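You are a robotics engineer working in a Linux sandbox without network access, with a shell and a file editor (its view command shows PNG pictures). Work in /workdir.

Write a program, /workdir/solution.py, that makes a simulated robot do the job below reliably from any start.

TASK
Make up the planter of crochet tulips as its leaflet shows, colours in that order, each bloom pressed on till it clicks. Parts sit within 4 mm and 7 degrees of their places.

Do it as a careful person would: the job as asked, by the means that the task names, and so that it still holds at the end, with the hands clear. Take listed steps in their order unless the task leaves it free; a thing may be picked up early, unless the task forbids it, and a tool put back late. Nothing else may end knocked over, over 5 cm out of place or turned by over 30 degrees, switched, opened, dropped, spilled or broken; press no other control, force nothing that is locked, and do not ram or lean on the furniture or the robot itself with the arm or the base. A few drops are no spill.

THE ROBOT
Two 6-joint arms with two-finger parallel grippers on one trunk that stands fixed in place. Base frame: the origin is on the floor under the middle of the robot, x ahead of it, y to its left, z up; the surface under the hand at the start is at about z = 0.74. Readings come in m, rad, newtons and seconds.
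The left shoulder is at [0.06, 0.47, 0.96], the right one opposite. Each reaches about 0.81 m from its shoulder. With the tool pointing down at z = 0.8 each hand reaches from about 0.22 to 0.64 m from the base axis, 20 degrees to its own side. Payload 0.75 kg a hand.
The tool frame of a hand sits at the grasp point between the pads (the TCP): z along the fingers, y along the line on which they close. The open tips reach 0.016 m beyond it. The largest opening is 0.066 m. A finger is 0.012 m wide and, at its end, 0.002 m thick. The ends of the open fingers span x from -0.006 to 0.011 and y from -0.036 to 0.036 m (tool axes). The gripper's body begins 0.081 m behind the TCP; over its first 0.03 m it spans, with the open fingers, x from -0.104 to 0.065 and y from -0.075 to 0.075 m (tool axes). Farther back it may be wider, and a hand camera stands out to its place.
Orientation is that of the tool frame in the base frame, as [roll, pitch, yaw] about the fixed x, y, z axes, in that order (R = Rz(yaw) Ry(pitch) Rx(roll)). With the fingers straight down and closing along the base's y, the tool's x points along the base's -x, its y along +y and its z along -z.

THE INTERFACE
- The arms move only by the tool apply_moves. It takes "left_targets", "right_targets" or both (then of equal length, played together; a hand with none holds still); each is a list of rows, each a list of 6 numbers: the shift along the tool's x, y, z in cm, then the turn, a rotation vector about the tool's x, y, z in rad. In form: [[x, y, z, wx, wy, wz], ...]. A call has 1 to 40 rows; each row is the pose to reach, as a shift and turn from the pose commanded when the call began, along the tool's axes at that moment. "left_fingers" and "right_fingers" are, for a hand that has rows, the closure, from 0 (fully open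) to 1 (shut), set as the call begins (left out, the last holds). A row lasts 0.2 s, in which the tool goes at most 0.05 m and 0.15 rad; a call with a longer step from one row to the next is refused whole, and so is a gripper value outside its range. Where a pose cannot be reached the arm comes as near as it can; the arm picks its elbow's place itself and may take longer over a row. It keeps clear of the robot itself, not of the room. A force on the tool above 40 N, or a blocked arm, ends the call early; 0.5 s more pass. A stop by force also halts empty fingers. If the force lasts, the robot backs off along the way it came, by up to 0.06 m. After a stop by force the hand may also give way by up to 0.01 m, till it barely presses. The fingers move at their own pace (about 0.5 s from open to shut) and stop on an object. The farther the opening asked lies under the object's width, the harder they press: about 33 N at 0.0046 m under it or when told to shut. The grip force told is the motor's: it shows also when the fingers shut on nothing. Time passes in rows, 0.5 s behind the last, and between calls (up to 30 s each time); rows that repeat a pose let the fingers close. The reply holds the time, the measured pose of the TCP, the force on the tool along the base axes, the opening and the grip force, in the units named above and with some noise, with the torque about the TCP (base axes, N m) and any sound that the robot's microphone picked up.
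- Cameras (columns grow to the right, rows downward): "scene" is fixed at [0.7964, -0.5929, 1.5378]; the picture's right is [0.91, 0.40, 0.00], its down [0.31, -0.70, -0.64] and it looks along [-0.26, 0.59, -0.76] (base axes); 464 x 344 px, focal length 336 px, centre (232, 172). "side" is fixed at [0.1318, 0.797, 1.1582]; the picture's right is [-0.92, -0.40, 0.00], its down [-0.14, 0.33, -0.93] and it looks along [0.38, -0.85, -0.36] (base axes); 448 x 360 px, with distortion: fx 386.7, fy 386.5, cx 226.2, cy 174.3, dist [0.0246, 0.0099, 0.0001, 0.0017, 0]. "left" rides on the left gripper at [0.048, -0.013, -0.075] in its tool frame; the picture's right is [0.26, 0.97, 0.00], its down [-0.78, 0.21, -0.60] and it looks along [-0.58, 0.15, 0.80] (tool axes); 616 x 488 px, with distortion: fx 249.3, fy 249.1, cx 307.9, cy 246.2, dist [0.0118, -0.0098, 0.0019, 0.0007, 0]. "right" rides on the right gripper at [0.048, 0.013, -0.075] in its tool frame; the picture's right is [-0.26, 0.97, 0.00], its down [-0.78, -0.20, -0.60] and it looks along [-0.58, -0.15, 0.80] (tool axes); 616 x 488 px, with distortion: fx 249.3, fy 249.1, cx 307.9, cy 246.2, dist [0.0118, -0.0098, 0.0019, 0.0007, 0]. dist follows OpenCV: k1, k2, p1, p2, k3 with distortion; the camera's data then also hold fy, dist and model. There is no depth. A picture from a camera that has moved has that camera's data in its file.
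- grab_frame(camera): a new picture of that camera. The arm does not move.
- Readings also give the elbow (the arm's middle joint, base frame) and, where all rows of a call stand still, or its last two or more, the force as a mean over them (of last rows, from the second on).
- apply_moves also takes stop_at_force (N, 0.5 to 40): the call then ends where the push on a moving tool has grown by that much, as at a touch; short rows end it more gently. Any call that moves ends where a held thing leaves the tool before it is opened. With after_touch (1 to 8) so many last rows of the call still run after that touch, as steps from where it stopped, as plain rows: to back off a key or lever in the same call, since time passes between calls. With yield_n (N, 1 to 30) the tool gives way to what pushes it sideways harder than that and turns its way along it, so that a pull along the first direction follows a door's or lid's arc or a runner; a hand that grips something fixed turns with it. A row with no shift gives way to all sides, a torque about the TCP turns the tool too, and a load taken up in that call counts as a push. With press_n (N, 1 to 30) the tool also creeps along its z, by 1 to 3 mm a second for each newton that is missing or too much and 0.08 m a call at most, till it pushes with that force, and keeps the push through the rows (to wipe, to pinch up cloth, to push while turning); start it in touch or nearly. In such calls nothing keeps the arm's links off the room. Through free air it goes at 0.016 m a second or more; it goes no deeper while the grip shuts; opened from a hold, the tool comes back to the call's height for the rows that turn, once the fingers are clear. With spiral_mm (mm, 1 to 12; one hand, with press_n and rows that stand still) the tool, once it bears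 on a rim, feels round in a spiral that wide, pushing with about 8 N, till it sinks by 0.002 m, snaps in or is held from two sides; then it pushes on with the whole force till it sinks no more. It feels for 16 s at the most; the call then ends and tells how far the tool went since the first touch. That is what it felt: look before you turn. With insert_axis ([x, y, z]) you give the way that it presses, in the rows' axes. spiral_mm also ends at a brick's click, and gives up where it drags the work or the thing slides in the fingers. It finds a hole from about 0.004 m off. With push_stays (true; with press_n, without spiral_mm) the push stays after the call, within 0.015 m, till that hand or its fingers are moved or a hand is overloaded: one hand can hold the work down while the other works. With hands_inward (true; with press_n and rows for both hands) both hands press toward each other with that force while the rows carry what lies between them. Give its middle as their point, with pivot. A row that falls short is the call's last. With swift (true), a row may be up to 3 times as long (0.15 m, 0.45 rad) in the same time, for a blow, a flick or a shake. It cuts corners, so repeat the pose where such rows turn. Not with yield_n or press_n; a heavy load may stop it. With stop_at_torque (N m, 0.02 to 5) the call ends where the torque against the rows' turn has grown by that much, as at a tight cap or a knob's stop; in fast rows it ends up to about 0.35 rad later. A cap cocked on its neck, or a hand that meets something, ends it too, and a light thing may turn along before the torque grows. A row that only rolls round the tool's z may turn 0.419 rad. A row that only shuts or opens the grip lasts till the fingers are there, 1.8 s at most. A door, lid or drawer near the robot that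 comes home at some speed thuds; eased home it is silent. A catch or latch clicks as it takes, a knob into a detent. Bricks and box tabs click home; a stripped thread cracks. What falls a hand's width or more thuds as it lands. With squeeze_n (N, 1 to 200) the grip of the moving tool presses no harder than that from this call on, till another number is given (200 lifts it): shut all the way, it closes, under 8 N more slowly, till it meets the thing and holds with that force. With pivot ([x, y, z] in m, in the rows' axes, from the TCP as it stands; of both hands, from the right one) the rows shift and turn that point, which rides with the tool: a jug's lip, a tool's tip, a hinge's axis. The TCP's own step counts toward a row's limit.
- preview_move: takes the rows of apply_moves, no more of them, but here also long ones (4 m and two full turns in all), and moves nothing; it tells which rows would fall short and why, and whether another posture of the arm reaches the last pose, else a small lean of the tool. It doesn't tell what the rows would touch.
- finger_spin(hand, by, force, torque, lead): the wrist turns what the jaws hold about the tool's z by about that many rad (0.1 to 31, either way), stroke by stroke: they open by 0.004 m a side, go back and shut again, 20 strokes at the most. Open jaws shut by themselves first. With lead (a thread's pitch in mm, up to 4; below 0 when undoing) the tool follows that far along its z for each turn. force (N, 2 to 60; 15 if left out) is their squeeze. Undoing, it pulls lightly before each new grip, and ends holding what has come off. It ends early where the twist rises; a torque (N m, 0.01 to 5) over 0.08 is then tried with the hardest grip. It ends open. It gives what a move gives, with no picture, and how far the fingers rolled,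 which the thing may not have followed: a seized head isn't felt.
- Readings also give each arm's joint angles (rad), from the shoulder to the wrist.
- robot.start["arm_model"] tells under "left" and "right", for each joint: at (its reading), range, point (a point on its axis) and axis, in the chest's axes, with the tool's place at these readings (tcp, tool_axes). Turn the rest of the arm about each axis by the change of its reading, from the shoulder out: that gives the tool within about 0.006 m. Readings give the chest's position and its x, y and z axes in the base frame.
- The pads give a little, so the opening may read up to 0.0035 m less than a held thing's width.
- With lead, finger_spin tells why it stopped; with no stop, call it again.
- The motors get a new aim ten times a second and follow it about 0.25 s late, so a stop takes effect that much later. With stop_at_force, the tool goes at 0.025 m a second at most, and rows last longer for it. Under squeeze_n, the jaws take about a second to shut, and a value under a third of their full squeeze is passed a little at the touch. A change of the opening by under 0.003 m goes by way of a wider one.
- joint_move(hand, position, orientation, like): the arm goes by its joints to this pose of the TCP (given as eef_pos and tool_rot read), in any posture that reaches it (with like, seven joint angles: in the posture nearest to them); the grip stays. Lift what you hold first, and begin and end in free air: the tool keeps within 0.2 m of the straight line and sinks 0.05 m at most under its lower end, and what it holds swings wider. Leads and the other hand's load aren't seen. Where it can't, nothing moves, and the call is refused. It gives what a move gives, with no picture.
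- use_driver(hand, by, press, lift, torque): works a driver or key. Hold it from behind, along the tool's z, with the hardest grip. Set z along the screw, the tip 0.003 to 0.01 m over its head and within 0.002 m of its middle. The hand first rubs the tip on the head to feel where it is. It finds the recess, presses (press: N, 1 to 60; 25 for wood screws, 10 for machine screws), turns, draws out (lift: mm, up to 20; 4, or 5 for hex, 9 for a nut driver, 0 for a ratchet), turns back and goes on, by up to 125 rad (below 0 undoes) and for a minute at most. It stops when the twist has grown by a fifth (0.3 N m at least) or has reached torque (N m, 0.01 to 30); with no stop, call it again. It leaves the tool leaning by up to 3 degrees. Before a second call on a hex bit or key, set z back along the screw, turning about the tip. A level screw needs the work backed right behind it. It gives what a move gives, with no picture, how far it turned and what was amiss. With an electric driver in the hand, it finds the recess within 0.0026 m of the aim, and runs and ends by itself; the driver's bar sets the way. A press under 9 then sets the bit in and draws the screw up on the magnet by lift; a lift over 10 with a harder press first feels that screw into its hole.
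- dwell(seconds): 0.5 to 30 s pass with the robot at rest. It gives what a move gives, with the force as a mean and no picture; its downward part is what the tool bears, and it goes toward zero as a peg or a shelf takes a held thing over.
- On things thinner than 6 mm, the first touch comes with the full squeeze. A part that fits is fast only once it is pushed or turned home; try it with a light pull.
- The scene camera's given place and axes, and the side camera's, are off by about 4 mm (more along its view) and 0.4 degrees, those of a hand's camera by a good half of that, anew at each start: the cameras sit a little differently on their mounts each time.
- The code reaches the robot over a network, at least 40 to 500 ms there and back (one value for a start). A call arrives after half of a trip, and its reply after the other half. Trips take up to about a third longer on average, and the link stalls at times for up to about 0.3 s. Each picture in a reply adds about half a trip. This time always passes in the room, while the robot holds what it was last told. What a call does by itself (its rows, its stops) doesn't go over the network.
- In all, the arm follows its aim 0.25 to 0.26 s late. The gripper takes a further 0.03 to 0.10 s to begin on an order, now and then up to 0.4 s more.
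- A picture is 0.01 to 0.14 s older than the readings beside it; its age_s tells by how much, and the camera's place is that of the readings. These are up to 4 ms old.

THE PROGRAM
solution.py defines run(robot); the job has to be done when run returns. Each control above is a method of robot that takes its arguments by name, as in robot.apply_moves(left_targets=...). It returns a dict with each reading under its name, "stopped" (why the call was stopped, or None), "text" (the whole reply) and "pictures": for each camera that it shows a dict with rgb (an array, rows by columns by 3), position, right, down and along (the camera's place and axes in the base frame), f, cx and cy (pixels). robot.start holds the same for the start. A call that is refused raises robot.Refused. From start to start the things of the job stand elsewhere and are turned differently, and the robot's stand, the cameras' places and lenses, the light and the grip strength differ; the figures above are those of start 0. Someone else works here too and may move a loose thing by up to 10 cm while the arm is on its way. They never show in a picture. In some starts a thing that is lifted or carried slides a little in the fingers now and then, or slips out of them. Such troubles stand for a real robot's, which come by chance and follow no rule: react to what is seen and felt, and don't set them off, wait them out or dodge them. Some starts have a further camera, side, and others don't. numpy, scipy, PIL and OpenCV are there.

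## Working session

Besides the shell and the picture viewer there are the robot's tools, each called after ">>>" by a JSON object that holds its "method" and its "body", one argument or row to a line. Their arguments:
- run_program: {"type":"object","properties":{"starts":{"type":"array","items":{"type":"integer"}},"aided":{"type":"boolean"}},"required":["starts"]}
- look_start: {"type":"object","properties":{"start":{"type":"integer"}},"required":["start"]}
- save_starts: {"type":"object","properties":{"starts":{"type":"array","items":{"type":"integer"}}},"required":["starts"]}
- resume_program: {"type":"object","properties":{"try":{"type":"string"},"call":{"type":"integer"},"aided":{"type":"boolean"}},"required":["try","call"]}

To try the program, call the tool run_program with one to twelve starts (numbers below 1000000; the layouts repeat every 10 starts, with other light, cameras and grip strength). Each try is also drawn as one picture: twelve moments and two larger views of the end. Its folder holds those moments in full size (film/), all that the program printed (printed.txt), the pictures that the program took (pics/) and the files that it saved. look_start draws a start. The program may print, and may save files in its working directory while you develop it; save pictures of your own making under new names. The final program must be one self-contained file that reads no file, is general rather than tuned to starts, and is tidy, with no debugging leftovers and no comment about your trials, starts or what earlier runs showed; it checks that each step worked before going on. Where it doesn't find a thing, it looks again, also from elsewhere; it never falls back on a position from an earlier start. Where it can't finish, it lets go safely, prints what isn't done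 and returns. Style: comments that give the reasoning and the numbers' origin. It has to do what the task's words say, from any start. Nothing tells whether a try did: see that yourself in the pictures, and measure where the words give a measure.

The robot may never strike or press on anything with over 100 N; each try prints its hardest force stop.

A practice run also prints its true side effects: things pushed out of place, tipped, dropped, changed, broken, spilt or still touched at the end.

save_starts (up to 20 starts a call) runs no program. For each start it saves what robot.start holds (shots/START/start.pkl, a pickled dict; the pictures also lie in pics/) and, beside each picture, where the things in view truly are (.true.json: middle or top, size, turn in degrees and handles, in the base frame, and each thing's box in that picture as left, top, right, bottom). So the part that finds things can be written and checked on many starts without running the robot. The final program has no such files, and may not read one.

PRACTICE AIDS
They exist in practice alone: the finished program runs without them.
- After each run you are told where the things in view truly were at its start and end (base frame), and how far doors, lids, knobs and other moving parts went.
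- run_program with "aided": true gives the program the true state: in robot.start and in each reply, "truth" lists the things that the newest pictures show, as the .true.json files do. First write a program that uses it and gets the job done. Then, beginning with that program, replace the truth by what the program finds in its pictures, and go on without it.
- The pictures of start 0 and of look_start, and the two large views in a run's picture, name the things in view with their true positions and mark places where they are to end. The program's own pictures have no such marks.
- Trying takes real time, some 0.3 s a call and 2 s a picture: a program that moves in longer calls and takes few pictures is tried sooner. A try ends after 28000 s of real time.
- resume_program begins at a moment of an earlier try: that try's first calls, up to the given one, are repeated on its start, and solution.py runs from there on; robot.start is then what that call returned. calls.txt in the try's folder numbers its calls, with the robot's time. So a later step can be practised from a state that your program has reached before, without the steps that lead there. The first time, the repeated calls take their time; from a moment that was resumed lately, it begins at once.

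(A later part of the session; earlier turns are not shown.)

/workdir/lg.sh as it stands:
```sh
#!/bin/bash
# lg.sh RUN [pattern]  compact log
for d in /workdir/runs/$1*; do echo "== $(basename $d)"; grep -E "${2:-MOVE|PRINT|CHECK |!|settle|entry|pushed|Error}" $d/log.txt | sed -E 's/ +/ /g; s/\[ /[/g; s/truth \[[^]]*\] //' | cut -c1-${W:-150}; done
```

>>> {"method": "run_program", "body": {
  "starts": [131,132,133,134,135,136,137,138,139,140],
  "aided": true
}}

```text
start 131: the program ran to its end; ended at 1819 s after 912 calls; force stops 0; side effects: none; picture: runs/054_start131/film.png
truly, at the start (base frame, m): clay planter middle [0.601, 0.064, 0.763], turned 85.0 degrees; soil pad middle [0.485, 0.098, 0.766], turned -96.0 degrees; tulip stem middle [0.51, 0.311, 0.814], turned -90.0 degrees; leaf pair middle [0.288, 0.41, 0.776], turned -72.0 degrees; tulip stem middle [0.549, 0.309, 0.814], turned -90.0 degrees; leaf pair middle [0.451, 0.423, 0.776], turned -60.0 degrees; tulip stem middle [0.595, 0.307, 0.814], turned -90.0 degrees; leaf pair middle [0.389, 0.31, 0.776], turned 175.0 degrees; tulip stem middle [0.633, 0.309, 0.814], turned -90.0 degrees; leaf pair middle [0.744, 0.375, 0.776], turned -23.0 degrees; tulip stem middle [0.676, 0.306, 0.814], turned -90.0 degrees; leaf pair middle [0.614, 0.447, 0.776], turned -19.0 degrees; crochet toadstool middle [0.385, 0.078, 0.769], turned 136.0 degrees; tulip bloom middle [0.643, -0.242, 0.76], turned -20.0 degrees; tulip bloom middle [0.406, -0.049, 0.76], turned 102.0 degrees; tulip bloom middle [0.444, -0.115, 0.76], turned -36.0 degrees
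truly, at the end (base frame, m): clay planter middle [0.504, 0.098, 0.763], turned 100.0 degrees; soil pad middle [0.505, 0.097, 0.774], turned 101.0 degrees; tulip stem middle [0.526, 0.025, 0.843], turned -137.0 degrees; leaf pair middle [0.483, 0.169, 0.836], turned 101.0 degrees; tulip stem middle [0.502, 0.071, 0.831], turned 163.0 degrees; leaf pair middle [0.509, 0.124, 0.836], turned -79.0 degrees; tulip stem middle [0.508, 0.123, 0.831], turned 159.0 degrees; leaf pair middle [0.49, 0.222, 0.836], turned -79.0 degrees; tulip stem middle [0.483, 0.169, 0.843], turned 130.0 degrees; leaf pair middle [0.501, 0.071, 0.836], turned 100.0 degrees; tulip stem middle [0.489, 0.222, 0.821], turned -138.0 degrees; leaf pair middle [0.527, 0.025, 0.836], turned -80.0 degrees; crochet toadstool middle [0.52, -0.027, 0.809], turned -160.0 degrees; tulip bloom middle [0.489, 0.222, 0.897], turned 171.0 degrees; tulip bloom middle [0.483, 0.169, 0.919], turned 13.0 degrees; tulip bloom middle [0.508, 0.123, 0.907], turned 21.0 degrees
The leaflet shows, from the left: red, yellow, purple, white, pink
Trouble: something keeps the hand from the stem.
Trouble: something keeps the hand from the leaf pair.
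END done=17/17

start 132: the program ran to its end; ended at 1809 s after 916 calls; force stops 0; side effects: none; picture: runs/054_start132/film.png
truly, at the start (base frame, m): clay planter middle [0.444, 0.168, 0.763], turned 176.0 degrees; soil pad middle [0.441, -0.073, 0.766], turned 21.0 degrees; tulip stem middle [0.45, 0.268, 0.814], turned -87.0 degrees; leaf pair middle [0.233, 0.22, 0.776], turned -113.0 degrees; tulip stem middle [0.489, 0.269, 0.814], turned -87.0 degrees; leaf pair middle [0.614, 0.403, 0.776], turned -87.0 degrees; tulip stem middle [0.535, 0.269, 0.814], turned -87.0 degrees; leaf pair middle [0.663, 0.153, 0.776], turned -31.0 degrees; tulip stem middle [0.573, 0.273, 0.814], turned -87.0 degrees; leaf pair middle [0.483, 0.363, 0.776], turned 136.0 degrees; tulip stem middle [0.617, 0.272, 0.814], turned -87.0 degrees; leaf pair middle [0.764, 0.476, 0.776], turned 132.0 degrees; crochet toadstool middle [0.712, 0.357, 0.769], turned 106.0 degrees; tulip bloom middle [0.592, 0.06, 0.76], turned 83.0 degrees; tulip bloom middle [0.677, -0.156, 0.76], turned -151.0 degrees; tulip bloom middle [0.576, -0.259, 0.76], turned 87.0 degrees
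truly, at the end (base frame, m): clay planter middle [0.404, 0.08, 0.763], turned -168.0 degrees; soil pad middle [0.405, 0.081, 0.774], turned 11.0 degrees; tulip stem middle [0.529, 0.097, 0.821], turned 163.0 degrees; leaf pair middle [0.334, 0.058, 0.836], turned 11.0 degrees; tulip stem middle [0.477, 0.103, 0.843], turned -103.0 degrees; leaf pair middle [0.432, 0.078, 0.836], turned -169.0 degrees; tulip stem middle [0.431, 0.078, 0.831], turned -95.0 degrees; leaf pair middle [0.379, 0.083, 0.836], turned 12.0 degrees; tulip stem middle [0.379, 0.084, 0.831], turned -103.0 degrees; leaf pair middle [0.529, 0.096, 0.836], turned 10.0 degrees; tulip stem middle [0.334, 0.059, 0.843], turned -96.0 degrees; leaf pair middle [0.478, 0.104, 0.836], turned -5.0 degrees; crochet toadstool middle [0.281, 0.065, 0.809], turned -152.0 degrees; tulip bloom middle [0.529, 0.097, 0.897], turned -119.0 degrees; tulip bloom middle [0.477, 0.103, 0.919], turned -81.0 degrees; tulip bloom middle [0.431, 0.078, 0.907], turned -166.0 degrees
The leaflet shows, from the left: red, yellow, purple, white, pink
END done=16/17

start 133: the program ran to its end; ended at 2677 s after 1202 calls; force stops 0; side effects: none; picture: runs/054_start133/film.png
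truly, at the start (base frame, m): clay planter middle [0.614, 0.125, 0.763], turned -92.0 degrees; soil pad middle [0.443, 0.074, 0.766], turned 88.0 degrees; tulip stem middle [0.442, 0.349, 0.814], turned -96.0 degrees; leaf pair middle [0.43, 0.582, 0.776], turned -70.0 degrees; tulip stem middle [0.481, 0.343, 0.814], turned -96.0 degrees; leaf pair middle [0.449, 0.495, 0.776], turned -157.0 degrees; tulip stem middle [0.527, 0.337, 0.814], turned -96.0 degrees; leaf pair middle [0.782, 0.479, 0.776], turned 158.0 degrees; tulip stem middle [0.565, 0.334, 0.814], turned -96.0 degrees; leaf pair middle [0.713, 0.41, 0.776], turned 2.0 degrees; tulip stem middle [0.608, 0.327, 0.814], turned -96.0 degrees; leaf pair middle [0.555, 0.427, 0.776], turned -130.0 degrees; crochet toadstool middle [0.517, 0.222, 0.769], turned -120.0 degrees; tulip bloom middle [0.282, 0.041, 0.76], turned 172.0 degrees; tulip bloom middle [0.726, -0.18, 0.76], turned 17.0 degrees; tulip bloom middle [0.49, -0.265, 0.76], turned 145.0 degrees
truly, at the end (base frame, m): clay planter middle [0.433, 0.048, 0.763], turned -106.0 degrees; soil pad middle [0.432, 0.049, 0.774], turned 74.0 degrees; tulip stem middle [0.419, -0.025, 0.843], turned 132.0 degrees; leaf pair middle [0.42, -0.025, 0.836], turned -102.0 degrees; tulip stem middle [0.418, 0.028, 0.831], turned 122.0 degrees; leaf pair middle [0.474, 0.167, 0.836], turned 75.0 degrees; tulip stem middle [0.447, 0.071, 0.831], turned 124.0 degrees; leaf pair middle [0.418, 0.028, 0.836], turned 74.0 degrees; tulip stem middle [0.474, 0.168, 0.821], turned 136.0 degrees; leaf pair middle [0.445, 0.124, 0.836], turned 75.0 degrees; tulip stem middle [0.445, 0.124, 0.843], turned -122.0 degrees; leaf pair middle [0.447, 0.072, 0.836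], turned -106.0 degrees; crochet toadstool middle [0.391, -0.069, 0.809], turned -146.0 degrees; tulip bloom middle [0.474, 0.168, 0.897], turned -178.0 degrees; tulip bloom middle [0.445, 0.124, 0.919], turned 45.0 degrees; tulip bloom middle [0.447, 0.071, 0.907], turned -126.0 degrees
The leaflet shows, from the left: red, yellow, purple, white, pink
The white bloom has left its place.
Trouble: the white bloom is not where it was.
Trouble: the white bloom can't be made out in the fingers.
Trouble: the white bloom can't be made out in the fingers.
Trouble: the white bloom is not where it was.
END done=17/17

start 134: the program ran to its end; ended at 2586 s after 1224 calls; force stops 0; side effects: none; picture: runs/054_start134/film.png
truly, at the start (base frame, m): clay planter middle [0.573, 0.125, 0.763], turned -84.0 degrees; soil pad middle [0.354, 0.069, 0.766], turned -96.0 degrees; tulip stem middle [0.52, 0.367, 0.814], turned -85.0 degrees; leaf pair middle [0.354, 0.431, 0.776], turned 179.0 degrees; tulip stem middle [0.559, 0.369, 0.814], turned -85.0 degrees; leaf pair middle [0.625, 0.471, 0.776], turned 77.0 degrees; tulip stem middle [0.605, 0.372, 0.814], turned -85.0 degrees; leaf pair middle [0.438, 0.557, 0.776], turned -121.0 degrees; tulip stem middle [0.643, 0.376, 0.814], turned -85.0 degrees; leaf pair middle [0.685, 0.569, 0.776], turned -90.0 degrees; tulip stem middle [0.687, 0.377, 0.814], turned -85.0 degrees; leaf pair middle [0.675, 0.281, 0.776], turned 137.0 degrees; crochet toadstool middle [0.423, 0.267, 0.769], turned 83.0 degrees; tulip bloom middle [0.678, 0.067, 0.76], turned -35.0 degrees; tulip bloom middle [0.478, 0.072, 0.76], turned 116.0 degrees; tulip bloom middle [0.449, -0.131, 0.76], turned -20.0 degrees
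truly, at the end (base frame, m): clay planter middle [0.345, 0.122, 0.763], turned -84.0 degrees; soil pad middle [0.345, 0.122, 0.774], turned 97.0 degrees; tulip stem middle [0.362, 0.048, 0.843], turned 102.0 degrees; leaf pair middle [0.339, 0.248, 0.836], turned 97.0 degrees; tulip stem middle [0.34, 0.096, 0.831], turned 86.0 degrees; leaf pair middle [0.329, 0.195, 0.836], turned 98.0 degrees; tulip stem middle [0.35, 0.148, 0.831], turned 104.0 degrees; leaf pair middle [0.362, 0.048, 0.836], turned -83.0 degrees; tulip stem middle [0.329, 0.195, 0.843], turned 72.0 degrees; leaf pair middle [0.35, 0.148, 0.836], turned 96.0 degrees; tulip stem middle [0.338, 0.247, 0.821], turned -117.0 degrees; leaf pair middle [0.34, 0.097, 0.836], turned -82.0 degrees; crochet toadstool middle [0.352, -0.003, 0.809], turned 102.0 degrees; tulip bloom middle [0.338, 0.247, 0.897], turned -148.0 degrees; tulip bloom middle [0.329, 0.195, 0.919], turned -161.0 degrees; tulip bloom middle [0.35, 0.148, 0.907], turned 49.0 degrees
The leaflet shows, from the left: red, yellow, purple, white, pink
Trouble: the pad is not where it was.
Trouble: the pad did not go in.
END done=17/17

start 135: the program ran to its end; ended at 965 s after 422 calls; force stops 0; side effects: none; picture: runs/054_start135/film.png
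truly, at the start (base frame, m): clay planter middle [0.59, -0.024, 0.763], turned 88.0 degrees; soil pad middle [0.339, -0.002, 0.766], turned 9.0 degrees; tulip stem middle [0.478, 0.177, 0.814], turned -90.0 degrees; leaf pair middle [0.345, 0.363, 0.776], turned -59.0 degrees; tulip stem middle [0.517, 0.176, 0.814], turned -90.0 degrees; leaf pair middle [0.304, 0.205, 0.776], turned -84.0 degrees; tulip stem middle [0.563, 0.174, 0.814], turned -90.0 degrees; leaf pair middle [0.734, 0.217, 0.776], turned 3.0 degrees; tulip stem middle [0.601, 0.176, 0.814], turned -90.0 degrees; leaf pair middle [0.547, 0.349, 0.776], turned 93.0 degrees; tulip stem middle [0.645, 0.173, 0.814], turned -90.0 degrees; leaf pair middle [0.676, 0.344, 0.776], turned 12.0 degrees; crochet toadstool middle [0.438, 0.11, 0.769], turned 42.0 degrees; tulip bloom middle [0.301, -0.261, 0.76], turned 16.0 degrees; tulip bloom middle [0.329, -0.117, 0.76], turned 115.0 degrees; tulip bloom middle [0.441, -0.404, 0.76], turned 166.0 degrees
truly, at the end (base frame, m): clay planter middle [0.524, -0.03, 0.763], turned 72.0 degrees; soil pad middle [0.523, -0.031, 0.774], turned 73.0 degrees; tulip stem middle [0.478, 0.177, 0.814], turned -90.0 degrees; leaf pair middle [0.345, 0.363, 0.776], turned -59.0 degrees; tulip stem middle [0.517, 0.176, 0.814], turned -90.0 degrees; leaf pair middle [0.304, 0.205, 0.776], turned -84.0 degrees; tulip stem middle [0.563, 0.174, 0.814], turned -90.0 degrees; leaf pair middle [0.734, 0.217, 0.776], turned 3.0 degrees; tulip stem middle [0.601, 0.176, 0.814], turned -90.0 degrees; leaf pair middle [0.547, 0.349, 0.776], turned 93.0 degrees; tulip stem middle [0.645, 0.173, 0.814], turned -90.0 degrees; leaf pair middle [0.676, 0.344, 0.776], turned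 12.0 degrees; crochet toadstool middle [0.438, 0.11, 0.769], turned 42.0 degrees; tulip bloom middle [0.301, -0.261, 0.76], turned 16.0 degrees; tulip bloom middle [0.329, -0.117, 0.76], turned 115.0 degrees; tulip bloom middle [0.441, -0.404, 0.76], turned 166.0 degrees
The leaflet shows, from the left: red, yellow, purple, white, pink
Trouble: the pad slipped out of the fingers.
Trouble: something keeps the hand from the pad.
Trouble: the pad has not stayed in its place.
Giving up: these can't be found: pad

start 136: the program ran to its end; ended at 2109 s after 1005 calls; force stops 0; side effects: none; picture: runs/054_start136/film.png
truly, at the start (base frame, m): clay planter middle [0.615, -0.139, 0.763], turned -83.0 degrees; soil pad middle [0.486, -0.126, 0.766], turned -97.0 degrees; tulip stem middle [0.489, 0.164, 0.814], turned -87.0 degrees; leaf pair middle [0.47, 0.248, 0.776], turned 45.0 degrees; tulip stem middle [0.528, 0.164, 0.814], turned -87.0 degrees; leaf pair middle [0.354, 0.034, 0.776], turned 88.0 degrees; tulip stem middle [0.574, 0.165, 0.814], turned -87.0 degrees; leaf pair middle [0.337, 0.167, 0.776], turned -29.0 degrees; tulip stem middle [0.612, 0.168, 0.814], turned -87.0 degrees; leaf pair middle [0.511, 0.362, 0.776], turned 134.0 degrees; tulip stem middle [0.655, 0.168, 0.814], turned -87.0 degrees; leaf pair middle [0.728, 0.273, 0.776], turned 161.0 degrees; crochet toadstool middle [0.582, 0.278, 0.769], turned -56.0 degrees; tulip bloom middle [0.344, -0.325, 0.76], turned -48.0 degrees; tulip bloom middle [0.278, -0.172, 0.76], turned -99.0 degrees; tulip bloom middle [0.306, -0.059, 0.76], turned 17.0 degrees
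truly, at the end (base frame, m): clay planter middle [0.444, -0.089, 0.763], turned -113.0 degrees; soil pad middle [0.443, -0.089, 0.774], turned -113.0 degrees; tulip stem middle [0.42, -0.162, 0.843], turned -157.0 degrees; leaf pair middle [0.466, -0.018, 0.836], turned 67.0 degrees; tulip stem middle [0.425, -0.109, 0.831], turned -146.0 degrees; leaf pair middle [0.421, -0.161, 0.836], turned -114.0 degrees; tulip stem middle [0.46, -0.069, 0.831], turned -128.0 degrees; leaf pair middle [0.5, 0.023, 0.836], turned 67.0 degrees; tulip stem middle [0.499, 0.022, 0.821], turned -37.0 degrees; leaf pair middle [0.46, -0.07, 0.836], turned -113.0 degrees; tulip stem middle [0.465, -0.017, 0.843], turned -95.0 degrees; leaf pair middle [0.426, -0.109, 0.836], turned -113.0 degrees; crochet toadstool middle [0.386, -0.201, 0.809], turned 37.0 degrees; tulip bloom middle [0.499, 0.022, 0.897], turned 43.0 degrees; tulip bloom middle [0.465, -0.017, 0.919], turned -136.0 degrees; tulip bloom middle [0.46, -0.069, 0.907], turned 100.0 degrees
The leaflet shows, from the left: red, yellow, purple, white, pink
END done=17/17

start 137: the program ran to its end; ended at 1864 s after 913 calls; force stops 0; side effects: none; picture: runs/054_start137/film.png
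truly, at the start (base frame, m): clay planter middle [0.566, -0.049, 0.763], turned -90.0 degrees; soil pad middle [0.37, -0.101, 0.766], turned 90.0 degrees; tulip stem middle [0.484, 0.203, 0.814], turned -95.0 degrees; leaf pair middle [0.315, 0.316, 0.776], turned 87.0 degrees; tulip stem middle [0.523, 0.198, 0.814], turned -95.0 degrees; leaf pair middle [0.417, 0.376, 0.776], turned -30.0 degrees; tulip stem middle [0.569, 0.193, 0.814], turned -95.0 degrees; leaf pair middle [0.758, 0.277, 0.776], turned 51.0 degrees; tulip stem middle [0.607, 0.192, 0.814], turned -95.0 degrees; leaf pair middle [0.209, 0.154, 0.776], turned -130.0 degrees; tulip stem middle [0.65, 0.185, 0.814], turned -95.0 degrees; leaf pair middle [0.641, 0.388, 0.776], turned -10.0 degrees; crochet toadstool middle [0.557, 0.272, 0.769], turned 133.0 degrees; tulip bloom middle [0.488, -0.346, 0.76], turned -44.0 degrees; tulip bloom middle [0.443, -0.244, 0.76], turned -79.0 degrees; tulip bloom middle [0.639, -0.07, 0.76], turned 5.0 degrees
truly, at the end (base frame, m): clay planter middle [0.391, -0.007, 0.763], turned -121.0 degrees; soil pad middle [0.392, -0.006, 0.774], turned 60.0 degrees; tulip stem middle [0.361, -0.075, 0.843], turned -161.0 degrees; leaf pair middle [0.423, 0.062, 0.836], turned 60.0 degrees; tulip stem middle [0.373, -0.024, 0.832], turned 147.0 degrees; leaf pair middle [0.463, 0.097, 0.836], turned 59.0 degrees; tulip stem middle [0.411, 0.011, 0.831], turned 149.0 degrees; leaf pair middle [0.412, 0.011, 0.836], turned 60.0 degrees; tulip stem middle [0.462, 0.097, 0.821], turned 148.0 degrees; leaf pair middle [0.373, -0.025, 0.836], turned -119.0 degrees; tulip stem middle [0.423, 0.062, 0.843], turned -120.0 degrees; leaf pair middle [0.361, -0.075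, 0.836], turned 61.0 degrees; crochet toadstool middle [0.322, -0.111, 0.809], turned 87.0 degrees; tulip bloom middle [0.462, 0.097, 0.897], turned -121.0 degrees; tulip bloom middle [0.423, 0.062, 0.919], turned 178.0 degrees; tulip bloom middle [0.411, 0.011, 0.907], turned 51.0 degrees
The leaflet shows, from the left: red, yellow, purple, white, pink
Trouble: the hand missed the leaf pair.
Trouble: the pink bloom did not go in.
END done=17/17

start 138: the program ran to its end; ended at 1028 s after 453 calls; force stops 0; side effects: none; picture: runs/054_start138/film.png
truly, at the start (base frame, m): clay planter middle [0.552, -0.06, 0.763], turned 96.0 degrees; soil pad middle [0.445, 0.05, 0.766], turned -90.0 degrees; tulip stem middle [0.471, 0.261, 0.814], turned -94.0 degrees; leaf pair middle [0.522, 0.429, 0.776], turned 74.0 degrees; tulip stem middle [0.51, 0.258, 0.814], turned -94.0 degrees; leaf pair middle [0.532, 0.152, 0.776], turned 177.0 degrees; tulip stem middle [0.556, 0.253, 0.814], turned -94.0 degrees; leaf pair middle [0.292, 0.219, 0.776], turned 61.0 degrees; tulip stem middle [0.594, 0.252, 0.814], turned -94.0 degrees; leaf pair middle [0.623, 0.383, 0.776], turned -104.0 degrees; tulip stem middle [0.637, 0.246, 0.814], turned -94.0 degrees; leaf pair middle [0.382, 0.434, 0.776], turned 154.0 degrees; crochet toadstool middle [0.676, 0.141, 0.769], turned -6.0 degrees; tulip bloom middle [0.674, -0.175, 0.76], turned 35.0 degrees; tulip bloom middle [0.384, -0.167, 0.76], turned -82.0 degrees; tulip bloom middle [0.674, 0.052, 0.76], turned -55.0 degrees
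truly, at the end (base frame, m): clay planter middle [0.369, 0.032, 0.763], turned 65.0 degrees; soil pad middle [0.37, 0.033, 0.774], turned 65.0 degrees; tulip stem middle [0.471, 0.261, 0.814], turned -94.0 degrees; leaf pair middle [0.522, 0.429, 0.776], turned 74.0 degrees; tulip stem middle [0.51, 0.258, 0.814], turned -94.0 degrees; leaf pair middle [0.532, 0.152, 0.776], turned 177.0 degrees; tulip stem middle [0.556, 0.253, 0.814], turned -94.0 degrees; leaf pair middle [0.292, 0.219, 0.776], turned 61.0 degrees; tulip stem middle [0.594, 0.252, 0.814], turned -94.0 degrees; leaf pair middle [0.623, 0.383, 0.776], turned -104.0 degrees; tulip stem middle [0.637, 0.246, 0.814], turned -94.0 degrees; leaf pair middle [0.382, 0.434, 0.776], turned 154.0 degrees; crochet toadstool middle [0.676, 0.141, 0.769], turned -6.0 degrees; tulip bloom middle [0.674, -0.175, 0.76], turned 35.0 degrees; tulip bloom middle [0.338, -0.306, 0.76], turned -102.0 degrees; tulip bloom middle [0.674, 0.052, 0.76], turned -55.0 degrees
The leaflet shows, from the left: red, yellow, purple, white, pink
Trouble: the pad slipped out of the fingers.
Trouble: the pad has not stayed in its place.
Giving up: these can't be found: pad

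start 139: the program ran to its end; ended at 2440 s after 1099 calls; force stops 0; side effects: none; picture: runs/054_start139/film.png
truly, at the start (base frame, m): clay planter middle [0.565, 0.077, 0.763], turned -91.0 degrees; soil pad middle [0.454, 0.103, 0.766], turned -93.0 degrees; tulip stem middle [0.485, 0.309, 0.814], turned -88.0 degrees; leaf pair middle [0.489, 0.397, 0.776], turned -10.0 degrees; tulip stem middle [0.524, 0.309, 0.814], turned -88.0 degrees; leaf pair middle [0.587, 0.378, 0.776], turned 84.0 degrees; tulip stem middle [0.57, 0.31, 0.814], turned -88.0 degrees; leaf pair middle [0.736, 0.338, 0.776], turned 22.0 degrees; tulip stem middle [0.608, 0.313, 0.814], turned -88.0 degrees; leaf pair middle [0.404, 0.498, 0.776], turned 170.0 degrees; tulip stem middle [0.652, 0.312, 0.814], turned -88.0 degrees; leaf pair middle [0.671, 0.44, 0.776], turned -90.0 degrees; crochet toadstool middle [0.673, 0.166, 0.769], turned -114.0 degrees; tulip bloom middle [0.63, -0.302, 0.76], turned -135.0 degrees; tulip bloom middle [0.391, -0.168, 0.76], turned 75.0 degrees; tulip bloom middle [0.647, -0.024, 0.76], turned 13.0 degrees
truly, at the end (base frame, m): clay planter middle [0.327, 0.062, 0.763], turned -91.0 degrees; soil pad middle [0.328, 0.063, 0.774], turned -91.0 degrees; tulip stem middle [0.335, -0.012, 0.843], turned 121.0 degrees; leaf pair middle [0.336, 0.088, 0.836], turned -90.0 degrees; tulip stem middle [0.319, 0.038, 0.831], turned 104.0 degrees; leaf pair middle [0.321, 0.138, 0.836], turned -90.0 degrees; tulip stem middle [0.336, 0.087, 0.831], turned 94.0 degrees; leaf pair middle [0.319, 0.037, 0.836], turned -90.0 degrees; tulip stem middle [0.321, 0.138, 0.843], turned 74.0 degrees; leaf pair middle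 [0.337, 0.188, 0.836], turned 89.0 degrees; tulip stem middle [0.338, 0.188, 0.821], turned -109.0 degrees; leaf pair middle [0.335, -0.012, 0.836], turned -90.0 degrees; crochet toadstool middle [0.318, -0.062, 0.809], turned -102.0 degrees; tulip bloom middle [0.338, 0.188, 0.897], turned -133.0 degrees; tulip bloom middle [0.321, 0.138, 0.919], turned 88.0 degrees; tulip bloom middle [0.336, 0.087, 0.907], turned 26.0 degrees
The leaflet shows, from the left: red, yellow, purple, white, pink
The red bloom has left its place.
Trouble: the red bloom is not where it was.
END done=17/17

start 140: the program ran to its end; ended at 1809 s after 875 calls; force stops 0; side effects: none; picture: runs/054_start140/film.png
truly, at the start (base frame, m): clay planter middle [0.561, -0.029, 0.763], turned -94.0 degrees; soil pad middle [0.449, -0.032, 0.766], turned -95.0 degrees; tulip stem middle [0.484, 0.173, 0.814], turned -87.0 degrees; leaf pair middle [0.385, 0.372, 0.776], turned 102.0 degrees; tulip stem middle [0.524, 0.174, 0.814], turned -87.0 degrees; leaf pair middle [0.629, 0.311, 0.776], turned 122.0 degrees; tulip stem middle [0.57, 0.175, 0.814], turned -87.0 degrees; leaf pair middle [0.752, 0.285, 0.776], turned -144.0 degrees; tulip stem middle [0.608, 0.178, 0.814], turned -87.0 degrees; leaf pair middle [0.435, 0.265, 0.776], turned -83.0 degrees; tulip stem middle [0.651, 0.177, 0.814], turned -87.0 degrees; leaf pair middle [0.543, 0.359, 0.776], turned -13.0 degrees; crochet toadstool middle [0.364, 0.159, 0.769], turned 75.0 degrees; tulip bloom middle [0.646, -0.225, 0.76], turned 17.0 degrees; tulip bloom middle [0.481, -0.249, 0.76], turned 111.0 degrees; tulip bloom middle [0.545, -0.308, 0.76], turned 111.0 degrees
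truly, at the end (base frame, m): clay planter middle [0.429, -0.03, 0.763], turned -109.0 degrees; soil pad middle [0.429, -0.029, 0.774], turned -109.0 degrees; tulip stem middle [0.412, -0.102, 0.843], turned -139.0 degrees; leaf pair middle [0.446, 0.045, 0.836], turned -108.0 degrees; tulip stem middle [0.413, -0.05, 0.831], turned 174.0 degrees; leaf pair middle [0.445, -0.008, 0.836], turned 71.0 degrees; tulip stem middle [0.444, -0.008, 0.831], turned 153.0 degrees; leaf pair middle [0.413, -0.049, 0.836], turned -108.0 degrees; tulip stem middle [0.478, 0.086, 0.821], turned -107.0 degrees; leaf pair middle [0.413, -0.103, 0.836], turned 71.0 degrees; tulip stem middle [0.446, 0.044, 0.843], turned -35.0 degrees; leaf pair middle [0.478, 0.086, 0.836], turned 70.0 degrees; crochet toadstool middle [0.38, -0.144, 0.809], turned 145.0 degrees; tulip bloom middle [0.478, 0.086, 0.897], turned 71.0 degrees; tulip bloom middle [0.446, 0.044, 0.919], turned -145.0 degrees; tulip bloom middle [0.444, -0.008, 0.907], turned -144.0 degrees
The leaflet shows, from the left: red, yellow, purple, white, pink
END done=17/17
```

```bash
cd /workdir; W=190 ./lg.sh 054_start135 | tail -45; W=190 ./lg.sh 054_start138 | tail -35
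```

```text
== 054_start135
[66 126s] PRINT The leaflet shows, from the left: red, yellow, purple, white, pink
[66 126s] MOVE pad right 3.5 from [34.1 -0.3] rest [65.6 -39. ] h-25 t36 at [0. 0. 42.]
[85 193s] MOVE drag right [52. -2. 74.]
[100 226s] MOVE pad right 1.2 from [65.9 -38.9] slot 0 [52.8 -2.7] h72 t45 at [0. 0. 49.]
[108 249s] ! apply_moves ['stopped in row 9 (right hand): the held thing left the tool; the commanded pose is now the measured one']
[108 249s] PRINT Trouble: the pad slipped out of the fingers.
[173 372s] MOVE pad right 4.9 from [73.7 -40.5] rest [56.1 -37. ] h106 t144 at [0. 0. 10.]
[182 419s] settle miss [2.3 -0.5 4.8] F [13.1, 3.4, -3.8]
[185 423s] PRINT Trouble: something keeps the hand from the pad.
[186 428s] MOVE pad right 5.2 from [72.9 -40. ] rest [53.8 -37.6] h100 t144 at [0. 0. 10.]
[205 465s] MOVE pad right 1.8 from [53.7 -37.5] slot 0 [52.8 -2.7] h72 t25 at [0. 0. 50.5]
[229 527s] entry [0.5 0.9 22. ]
[238 536s] pushed [-1.6 -1.3 13.9] F None
[242 542s] CHECK 0 pad inf False [-1.6 -1.3 2.9] [-0. 0. 0.4] d[-2.3 -2.9 -3.5] yaw73.0 tilt180 z[0.748, 0.8]
[244 548s] CHECK 0 pad inf False [-1.6 -1.3 2.9] [-0. 0. 0.4] d[-2.3 -2.9 -3.5] yaw73.0 tilt180 z[0.748, 0.8]
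[246 559s] CHECK 0 pad inf False [-1.6 -1.3 2.9] [-0. 0. 0.4] d[-2.3 -2.9 -3.5] yaw73.0 tilt180 z[0.748, 0.8]
[246 559s] PRINT Trouble: the pad has not stayed in its place.
[422 965s] PRINT Giving up: these can't be found: pad
== 054_start138
[66 123s] PRINT The leaflet shows, from the left: red, yellow, purple, white, pink
[66 123s] MOVE yellow bloom right 2.9 from [38.7 -16.6] rest [34. -30.6] h86 t35 at [0. 0. 24.]
[84 184s] MOVE pink bloom right 3.1 from [37.9 -0.8] rest [26.4 -26.9] h118 t35 at [0. 0. 24.]
[95 213s] settle miss [0.9 1.5 2.1] F [2.7, 5.6, -1.1]
[107 236s] MOVE pad left 3.4 from [44.7 5. ] rest [27.6 43.5] h95 t10 at [0. 0. 42.]
[124 278s] MOVE drag right [36. 4. 74.]
[142 321s] MOVE pad left 1.2 from [27.5 43.4] slot 0 [37. 3.3] h-114 t25 at [0. 0. 50.5]
[152 348s] ! apply_moves ['stopped in row 10 (left hand): the held thing left the tool; the commanded pose is now the measured one']
[152 348s] PRINT Trouble: the pad slipped out of the fingers.
[218 470s] MOVE pad left 3.9 from [28.5 41.7] rest [31.9 34.5] h-109 t155 at [0. 0. 10.]
[234 531s] MOVE pad left 1.2 from [31.8 34.3] slot 0 [37. 3.3] h-114 t45 at [0. 0. 49.]
[255 589s] settle miss [-1.8 -0.5 0.6] F [2.6, -2.2, 0.5]
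[260 599s] entry [-1.3 -2.3 22.3]
[268 606s] pushed [-0.5 -0.9 7.7] F None
[272 612s] CHECK 0 pad inf False [-0.5 -0.9 -3.3] [-0.5 -0.4 -0.6] d[-1.3 0.1 3.7] yaw65.0 tilt180 z[0.748, 0.8]
[274 619s] CHECK 0 pad inf False [-0.5 -0.9 -3.3] [-0.5 -0.4 -0.6] d[-1.3 0.1 3.7] yaw65.0 tilt180 z[0.748, 0.8]
[277 632s] CHECK 0 pad inf False [-0.5 -0.9 -3.3] [-0.5 -0.4 -0.6] d[-1.3 0.1 3.7] yaw65.0 tilt180 z[0.748, 0.8]
[277 632s] PRINT Trouble: the pad has not stayed in its place.
[453 1028s] PRINT Giving up: these can't be found: pad
```

```bash
cd /workdir && cat src/60_bench.py src/45_finding.py
```

```text
# ----------------------------------------------------------------------------
# The bench: what is where, and looking and moving about on it
# ----------------------------------------------------------------------------

# Places of the left camera (x, y, z) and the spots on the table that it looks at
# (x, y); the right one mirrors them. They cover all that the arm can reach from
# several sides, and turn each joint enough to calibrate it.
SURVEY = np.array([(.25, .45, 1.10, .40, .45), (.45, .52, 1.12, .64, .47), (.42, .50, 1.05, .45, .10),
                   (.55, .40, 1.10, .50, .17), (.52, .33, 1.10, .70, .28), (.46, .16, 1.06, .76, .00),
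                   (.38, .12, 1.12, .56, .02), (.28, .08, 1.10, .40, -.06), (.32, .14, 1.05, .70, .20),
                   (.35, .22, 1.08, .50, .42), (.30, .25, 1.12, .48, .24), (.22, .30, 1.10, .30, .14),
                   (.24, .16, 1.10, .25, -.02), (.27, .42, 1.10, .26, .26), (.30, .42, 1.05, .62, .05)])

KIT = [PLANTER_KIND, PAD_KIND, RACK_KIND, *BLOOM_KINDS.values(), TOADSTOOL_KIND] + [LEAVES_KIND, STEM_KIND] * 5
SEEN_WELL = 0.4  # true parts have half of their outline or more confirmed, ghosts a quarter


class Bench:
    def __init__(self, robot):
        self.link = Link(robot)
        self.arms = list(self.link.arms.values())
        self.parts = [Part(kind) for kind in KIT]
        self.planter, self.pad, self.rack = self.parts[:3]
        self.clutter = Clutter()

    def placed(self, without=()):
        """The parts whose places are known, apart from those in a hand."""
        held = [arm.held for arm in self.arms]
        return [part for part in self.parts if not part.lost and part not in held and part not in without]

    def space(self, arm, without=(), other_postures=None, extra=()):
        """What an arm must avoid, with the other arm where it is or in the given postures."""
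        other = arm.other
        postures = [other.q] if other_postures is None else other_postures
        moving = [arm_skin(other, q, other.opening) for q in postures]
        if other.held:
            moving += [other.chain.tool(q).place(other.load) for q in postures]
        return Space(arm, np.vstack([self.clutter.skin, *extra] + [part.skin for part in self.placed(without)]),
                     np.vstack(moving))

    def go(self, arm, q, opening=None):
        """Take an arm to a posture by a free way, setting the fingers to opening where there is most room."""
        space = self.space(arm)
        if opening is not None and abs(opening - arm.opening) > 2 * MM:
            path = space.route(arm.q, q, min(arm.opening, opening))
            room = space.room(path, max(arm.opening, opening))
            roomy = np.argmax(room >= min(room.max(), TRAVEL_ROOM))
            if roomy:
                arm.follow(path[:roomy + 1])
            arm.fingers(opening)
        if np.abs(q - arm.q).max() > 0.02:
            arm.follow(space.route(arm.q, q, arm.opening, arm.load))

    def park(self, arm):
        self.go(arm, arm.parked)
        if not arm.aim_known:
            arm.regain_aim()

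    def retreat(self, arm):
        """Park an arm from wherever it got stuck."""
        for away in ((0, 0), (10 * MM, 30 * MM), (40 * MM, 0), (40 * MM, 30 * MM)):
            try:
                if any(away):
                    arm.straight(backed_off(arm.tool, away), stride=0.006, learn=False)
                return self.park(arm)
            except Trouble as trouble:
                print(f"While backing off: {trouble}.")

    def look(self, arm):
        """Take a picture, and note the loose parts that are no longer where they were."""
        view = arm.look()
        self.clutter.carve(view)
        for part in self.placed():
            if not part.fitted and length(part.pose.p - view.pose.p) < 0.45 and view.emptiness(part.skin) > 0.55:
                print(f"The {part.kind.name} has left its place.")
                part.lost = True
        return view

    def tour(self, shift=(0, 0, 0)):
        """Pictures of the whole table from above all things, with the cameras shifted so from their usual places."""
        views = []
        for arm in [arm for arm in self.arms if not arm.held]:
            mirror = np.array([1, np.sign(arm.chain.shoulder[1]), 1])
            self.park(arm.other)
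            for row in SURVEY:
                pose = arm.looking((row[:3] + shift) * mirror, np.r_[row[3:], TABLE_Z + 0.02] * mirror, 14 * DEG)
                q = arm.chain.solve(pose)
                if arm.chain.possible(q):
                    with contextlib.suppress(NoWay):
                        self.go(arm, q, FULL_OPENING)
                        views.append(arm.look())
            self.park(arm)
        return views

    def survey(self):
        """Calibrate the arms and find the kit. Returns the pictures."""
        for arm in self.arms:
            arm.follow(np.linspace(arm.q, arm.parked, 20), learn=False)
            arm.regain_aim()
        views = self.tour()
        for arm in self.arms:
            arm.learn_camera([view for view in views if view.arm is arm])
        calibrate(views, {arm.side: arm.chain for arm in self.arms})
        self.find_lost(Slices(views), standing_only=True)
        self.level(views)
        for view in views:
            self.clutter.carve(view)
        self.clutter.forget(self.placed())
        return views

    def level(self, views):
        """Calibration leaves the table a few mm off level: fit a plane through the parts' feet."""
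        feet = np.array([part.pose.p - part.kind.rests[0].p for part in self.placed()])
        if len(feet) < 8:
            raise Hopeless("the kit is not on the table")
        middle = feet.mean(0)
        slope = least_squares(lambda slope: (feet - middle) @ np.r_[slope[:2], 1] + slope[2], np.zeros(3),
                              loss="soft_l1", f_scale=1 * MM).x
        R = swing(unit(np.r_[slope[:2], 1]), UP)
        anchor = Pose(np.r_[middle[:2], TABLE_Z + slope[2]] - R @ middle, R)
        for arm in self.arms:
            arm.chain.anchor = anchor
        for thing in views + self.placed():
            thing.pose = anchor @ thing.pose
        for part in self.placed():
            guess = self.guess(part, 3)
            fit([guess], views, 3 * MM)
            part.pose = guess.pose

    def around(self, part):
        """The parts that may hide a part, and the green ones among them if it is green."""
        held = [arm.held for arm in self.arms if arm.held]
        for arm in self.arms:
            if arm.held:
                arm.held.pose = arm.tool @ arm.grip
        screens = [other for other in self.placed() + held if other is not part]
        return screens, [other for other in screens if {part.kind, other.kind} <= {STEM_KIND, LEAVES_KIND}]

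    def guess(self, part, shift_mm):
        """A guess that a part is where it was last seen, resting as it did."""
        kind, pose, lean = part.kind, part.pose, 2.5
        if part is self.pad and part.fitted:
            pose, lean = standing(*pose.p[:2], yaw_of(pose), TABLE_Z + PAD_KIND.seat), 0.1
        elif abs(pose.R[2, 2]) > 0.99 and abs(part.skin[:, 2].min() - TABLE_Z) < 4 * MM:
            pose, lean = standing(*pose.p[:2], yaw_of(pose)) if pose.R[2, 2] > 0 else pose, 0.3
        swivel = np.clip(shift_mm * MM / length(kind.shape.corners[:, :2]).max() / DEG, 0.5, 6)
        return Guess(kind.shape, pose, spread((shift_mm, shift_mm, 1), (lean, lean, swivel)), None, *self.around(part))

    def planted_guess(self, part, rise_mm):
        """A guess that a part rides on the axis of its hole, in which a stem may lean. Leaves turn at a touch."""
        mouth = min(self.pad.pose.place(HOLES), key=lambda mouth: length(mouth[:2] - part.pose.p[:2]))
        return Guess(part.kind.shape, standing(*mouth[:2], yaw_of(part.pose), part.pose.p[2]),
                     spread((1.5, 1.5, rise_mm), (2, 2, 15 if part.kind is LEAVES_KIND else 1)),
                     Pose(mouth, np.eye(3)), *self.around(part))

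    def find_lost(self, slices, standing_only=False):
        lost = [part for part in self.parts if part.lost]
        for kind in dict.fromkeys(part.kind for part in lost):
            wanted = [part for part in lost if part.kind is kind]
            rests = kind.rests[:1] if standing_only else kind.rests
            taken = [part for part in self.placed() if not (part.fitted and self.planter.lost)]
            near = [part.pose.p for part in wanted if part.pose and part not in (self.planter, self.rack)]
            for part, guess in zip(wanted, slices.find(kind, len(wanted), rests, taken, near)):
                self.update(part, guess.pose)

    def search(self):
        """Find the parts that are lost, with the cameras at other places each time."""
        for shift in ((0, 0, 0), (-0.04, 0.04, -0.03), (0.03, -0.03, 0.03)):
            if any(part.lost for part in self.parts):
                self.find_lost(Slices(self.tour(shift)))
        lost = [part.kind.name for part in self.parts if part.lost]
        if lost:
            raise Hopeless(f"these can't be found: {', '.join(lost)}")

    def update(self, part, pose):
        """Note where a part is. All that is fitted rides with the planter and the pad."""
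        if part is self.planter and part.pose or part is self.pad and part.fitted:
            shift = part.kind.like(pose, part.pose) @ part.pose.inverse()
            shift.R = turn(rotvec_of(shift.R))  # or rounding errors would double at each update
            for rider in self.parts:
                if rider.fitted or rider is self.planter:
                    rider.pose = shift @ rider.pose
        else:
            part.pose = part.kind.like(pose, part.pose) if part.fitted else pose
        part.lost = False

    def watch(self, arm, points, eyes, nearest, without=(), other_postures=None, steepness=30 * DEG):
        """Take an arm to the best place from which it sees these points, and look."""
        space = self.space(arm, other_postures=other_postures)
        for q in itertools.islice(lookouts(space, points, self.placed(without), eyes, nearest, steepness), 6):
            try:
                self.go(arm, q, FULL_OPENING)
            except NoWay:
                continue
            return self.look(arm)
        raise Trouble(f"the {arm.side} arm has no place to watch from")


# ----------------------------------------------------------------------------
# Finding parts anywhere on the table
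# ----------------------------------------------------------------------------

class Slices:
    """What some views say about level slices of the space above the table.

    A point is inside a part if most views show the part's colour there. A view
    that shows the table there tells strongly that it is empty, while any other
    colour may just be something in front.
    """
    CELL = 3 * MM

    def __init__(self, views, low=(0.17, -0.55), high=(0.82, 0.68)):
        self.views, self.counts = views, {}
        self.cells = np.stack(np.meshgrid(*map(np.arange, low, high, [self.CELL] * 2), indexing="ij"), -1)

    def support(self, height, accepts):
        if height not in self.counts:
            points = np.insert(self.cells, 2, TABLE_Z + height, axis=-1)
            labels = np.array([view.labels_at(view.project(points)) for view in self.views], np.uint8)
            self.counts[height] = np.stack([(labels == k).sum(0, np.uint8) for k in COLOUR.values()], -1)
        against = np.array([{"table": 2.0, "hidden": 0.0}.get(name, 0.5) for name in COLOUR]) * ~accepts
        votes = self.counts[height] @ accepts.astype(np.float32)
        return (votes / (votes + self.counts[height] @ against + 0.5)).astype(np.float32)

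    def candidates(self, shape, rest, yaws, count):
        """The likeliest poses of a shape that lies as in rest, turned by one of the yaws."""
        heights = rest.place(shape.skin)[:, 2]
        heights = np.unique(np.maximum(np.round(np.percentile(heights, [25, 50, 75]) / (4 * MM)), 1)) * 4 * MM
        radius = int(length(rest.place(shape.corners)[:, :2]).max() / self.CELL) + 5
        patch = np.stack(np.meshgrid(*[np.arange(-radius, radius + 1) * self.CELL] * 2, indexing="ij"), -1)
        scores = np.zeros((len(yaws),) + self.cells.shape[:2], np.float32)
        for height in heights:
            gaps = shape.gaps(rest.local(np.insert(patch, 2, height, axis=-1)))
            core, ring = gaps.min(-1) < 0.5 * MM, np.abs(gaps.min(-1) - 9 * MM) < 3 * MM
            support = self.support(height, shape.accepts[gaps.argmin(-1)[core]].any(0))
            stencil = (core / max(core.sum(), 1) - ring / ring.sum()).astype(np.float32) / len(heights)
            for score, yaw in zip(scores, yaws):
                turning = cv2.getRotationMatrix2D((radius, radius), yaw / DEG, 1)
                score += cv2.filter2D(support, -1, cv2.warpAffine(stencil, turning, stencil.shape))
        best = scores.max(0)
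        peaks = np.argwhere((best == ndimage.maximum_filter(best, 7)) & (best > 0.12))
        peaks = peaks[np.argsort(-best[tuple(peaks.T)])][:count]
        return [standing(*self.cells[i, j], yaws[scores[:, i, j].argmax()]) @ rest for i, j in peaks]

    def tumbled(self, shape, near, taken):
        """The likeliest poses of a shape that may lie anyhow, even on other parts, within 0.3 m of near.

        Many random poses are laid over spots of its colours, and the best ones climb toward more support.
        """
        random, origin = np.random.default_rng(0), np.r_[self.cells[0, 0], TABLE_Z]
        support = np.stack([self.support(height, shape.accepts.any(0)) for height in np.arange(50) * self.CELL], -1)
        spots = origin + np.moveaxis(np.indices(support.shape), 0, -1) * self.CELL
        for part in taken:
            support[support > 0] *= ~part.covers(spots[support > 0], 4 * MM)
        # A part stands out from what is round it, unlike the haze of dark and white that trunk and wall leave.
        spots = spots[(support - ndimage.uniform_filter(support, 9) > 0.25) & (length(spots - near) < 0.3)]
        if not len(spots):
            return []
        probes = random.uniform(shape.corners.min(0) - 10 * MM, shape.corners.max(0) + 10 * MM, (20000, 3))
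        gaps = shape.gap(probes)
        probes = np.vstack([probes[gaps < 0.5 * MM][:100], probes[np.abs(gaps - 7 * MM) < 2 * MM][:100]]) - shape.middle

        def best(poses, count):
            at = np.moveaxis(poses.place(probes) - origin, -1, 0) / self.CELL
            return np.argsort(ndimage.map_coordinates(support, at, order=1) @ np.repeat([-1, 1], 100), axis=0)[:count]

        R = Rotation.random(30000, random).as_matrix()
        poses = Pose(random.choice(spots, len(R)) - apply(R, random.choice(probes[:100], len(R))), R)
        poses = poses[best(poses, 100)]
        for step in np.geomspace(0.15 * shape.radius, 1 * MM, 25):
            shifts, turns = random.normal(0, step, (2, 20, 100, 3)) * (np.arange(20) > 0)[:, None, None]
            turns /= np.ptp(shape.corners, axis=0) @ (1 - np.eye(3)) / 4  # so that they move its rim about as far
            poses = Pose(poses.p + shifts, poses.R @ turn(turns.reshape(-1, 3)).reshape(20, 100, 3, 3))
            poses = poses[best(poses, 1)[0], np.arange(100)]
        chosen = []
        for k in best(poses, 100):
            if all(length(poses.p[k] - other.p) > 15 * MM or poses.R[k, :, 2] @ other.R[:, 2] < 0.9 for other in chosen):
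                chosen.append(poses[k])
        return [Pose(pose.place(-shape.middle), pose.R) for pose in chosen[:8]]

    def find(self, kind, count, rests, taken=(), near=()):
        """Up to count fitted guesses of a kind, the best first, apart from the parts in taken.

        Round the places in near, they are looked for in all other poses too.
        """
        guesses, shape = [], kind.shape
        for rest in rests:
            upright = abs(rest.R[2, 2]) > 0.99
            period = 2 * np.pi / (kind.turns if upright else 1)
            yaws = [0] if upright and kind.round else np.arange(0, period, 7 * MM / length(shape.corners[:, :2]).max())
            lean = 4 if kind is STEM_KIND or not upright else 0.5  # stems stand loose in their rack
            guesses += [Guess(shape, pose, spread((8, 8, 5), (lean, lean, 10)), screens=taken)
                        for pose in self.candidates(shape, rest, yaws, count + len(taken) + 2)]
        handicaps = [0] * len(guesses)
        for pose in [pose for place in near for pose in self.tumbled(shape, place, taken)]:
            guesses.append(Guess(shape, pose, spread(6, 10), Pose(pose.place(shape.middle), pose.R), taken))
            handicaps.append(0.12)  # a pose that is free in all ways agrees better by chance
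        for guess, handicap in zip(guesses, handicaps):
            fit([guess], self.views)
            guess.agreement -= handicap
        found, others = [], list(taken)
        # Of two poses that agree alike, the one that explains more outline (the pad's eyelets) is better.
        for guess in sorted(guesses, key=lambda guess: -guess.agreement ** 3 * guess.shown):
            part = Part(kind, guess.pose)
            shared = max([other.covers(part.skin, 3 * MM).mean() for other in others], default=0)
            if guess.agreement > 0.35 and shared < 0.3 and len(found) < count:
                found.append(guess)
                others.append(part)
        return found


def read_leaflet(views):
    """The blooms' colours from left to right, or None if the leaflet is not seen well.

    Its panel "from above" shows the planter as a dark bar with a disc over each hole.
    """
    names = list(BLOOMS)
    corners = np.float32([(1, 1), (1, -1), (-1, -1), (-1, 1)]) * PLANTER.corners.max(0)[:2].astype(np.float32)
    dots = np.array(list(itertools.product((-5, 0, 5), repeat=2))) * MM
    votes = np.zeros((6, len(names)))
    for view in views:
        ink = ~np.isin(view.labels, [COLOUR[name] for name in ("white", "table", "hidden")])
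        ink = cv2.morphologyEx(ink.astype(np.uint8), cv2.MORPH_CLOSE, np.ones((3, 3)))
        for contour in cv2.findContours(ink, cv2.RETR_LIST, cv2.CHAIN_APPROX_NONE)[0]:
            hull = cv2.convexHull(contour)
            quad = cv2.approxPolyDP(hull, 0.025 * cv2.arcLength(hull, True), True)[:, 0].astype(np.float32)
            if len(quad) != 4 or cv2.contourArea(contour) < max(300, 0.8 * cv2.contourArea(hull)):
                continue
            # Begin with the short side that is farther to the left, and go round clockwise.
            sides, middles = length(np.roll(quad, -1, axis=0) - quad), view.rays((np.roll(quad, -1, axis=0) + quad) / 2)
            quad = np.roll(quad, -max(np.argsort(sides)[:2], key=lambda k: np.arctan2(*middles[k, 1::-1])), axis=0)
            discs = cv2.perspectiveTransform(HOLES[:, None, :2] + dots, cv2.getPerspectiveTransform(corners, quad))
            shares = (view.labels_at(discs)[..., None] == [COLOUR[name] for name in names]).mean(1)
            if shares[5, names.index("red")] > 0.3 and (shares[:5].max(0) > 0.3).sum() >= 4:
                votes += shares
    slots, colours = linear_sum_assignment(votes[:5], maximize=True)
    return [names[k] for k in colours] if (votes[slots, colours] > 0.6).sum() >= 4 else None


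def level_gaps(things, points, most=0.1):
    """How far each point is from the nearest of things, seen from above."""
    cells = np.unique(np.round(things[:, :2] / (3 * MM)), axis=0) * 3 * MM
    return cKDTree(cells).query(points[..., :2], distance_upper_bound=most)[0].clip(max=most)


class Clutter:
    """Everything else on the table: a block of space, from which each view carves what it sees through."""
    CELL = 10 * MM

    def __init__(self):
        self.cells = np.moveaxis(np.mgrid[0.18:0.92:self.CELL, -0.78:0.8:self.CELL,
                                          TABLE_Z + self.CELL / 2:TABLE_Z + 0.15:self.CELL], 0, -1)
        self.seen_through = np.zeros(self.cells.shape[:3], int)

    @property
    def filled(self):
        """One view may err, two don't; and nothing floats."""
        return np.logical_and.accumulate(self.seen_through < 2, axis=2)

    def carve(self, view):
        filled = self.filled
        self.seen_through[filled] += view.shows_table(self.cells[filled])

    def forget(self, parts):
        """Parts that are known by their shapes are no clutter, nor are the strips of table that they hide."""
        gaps = level_gaps(np.vstack([part.skin for part in parts]), self.cells[:, :, 0])
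        self.seen_through[gaps < 15 * MM] = 2
        patches, count = ndimage.label(self.filled[..., 0])
        self.seen_through[ndimage.maximum(gaps, patches, np.arange(count + 1))[patches] < 45 * MM] = 2

    @property
    def skin(self):
        """Points on it, and on the trunk, whose grey passes for the table's in pictures."""
        return np.vstack([self.cells[self.filled & ~ndimage.binary_erosion(self.filled)], TRUNK_SKIN])
```

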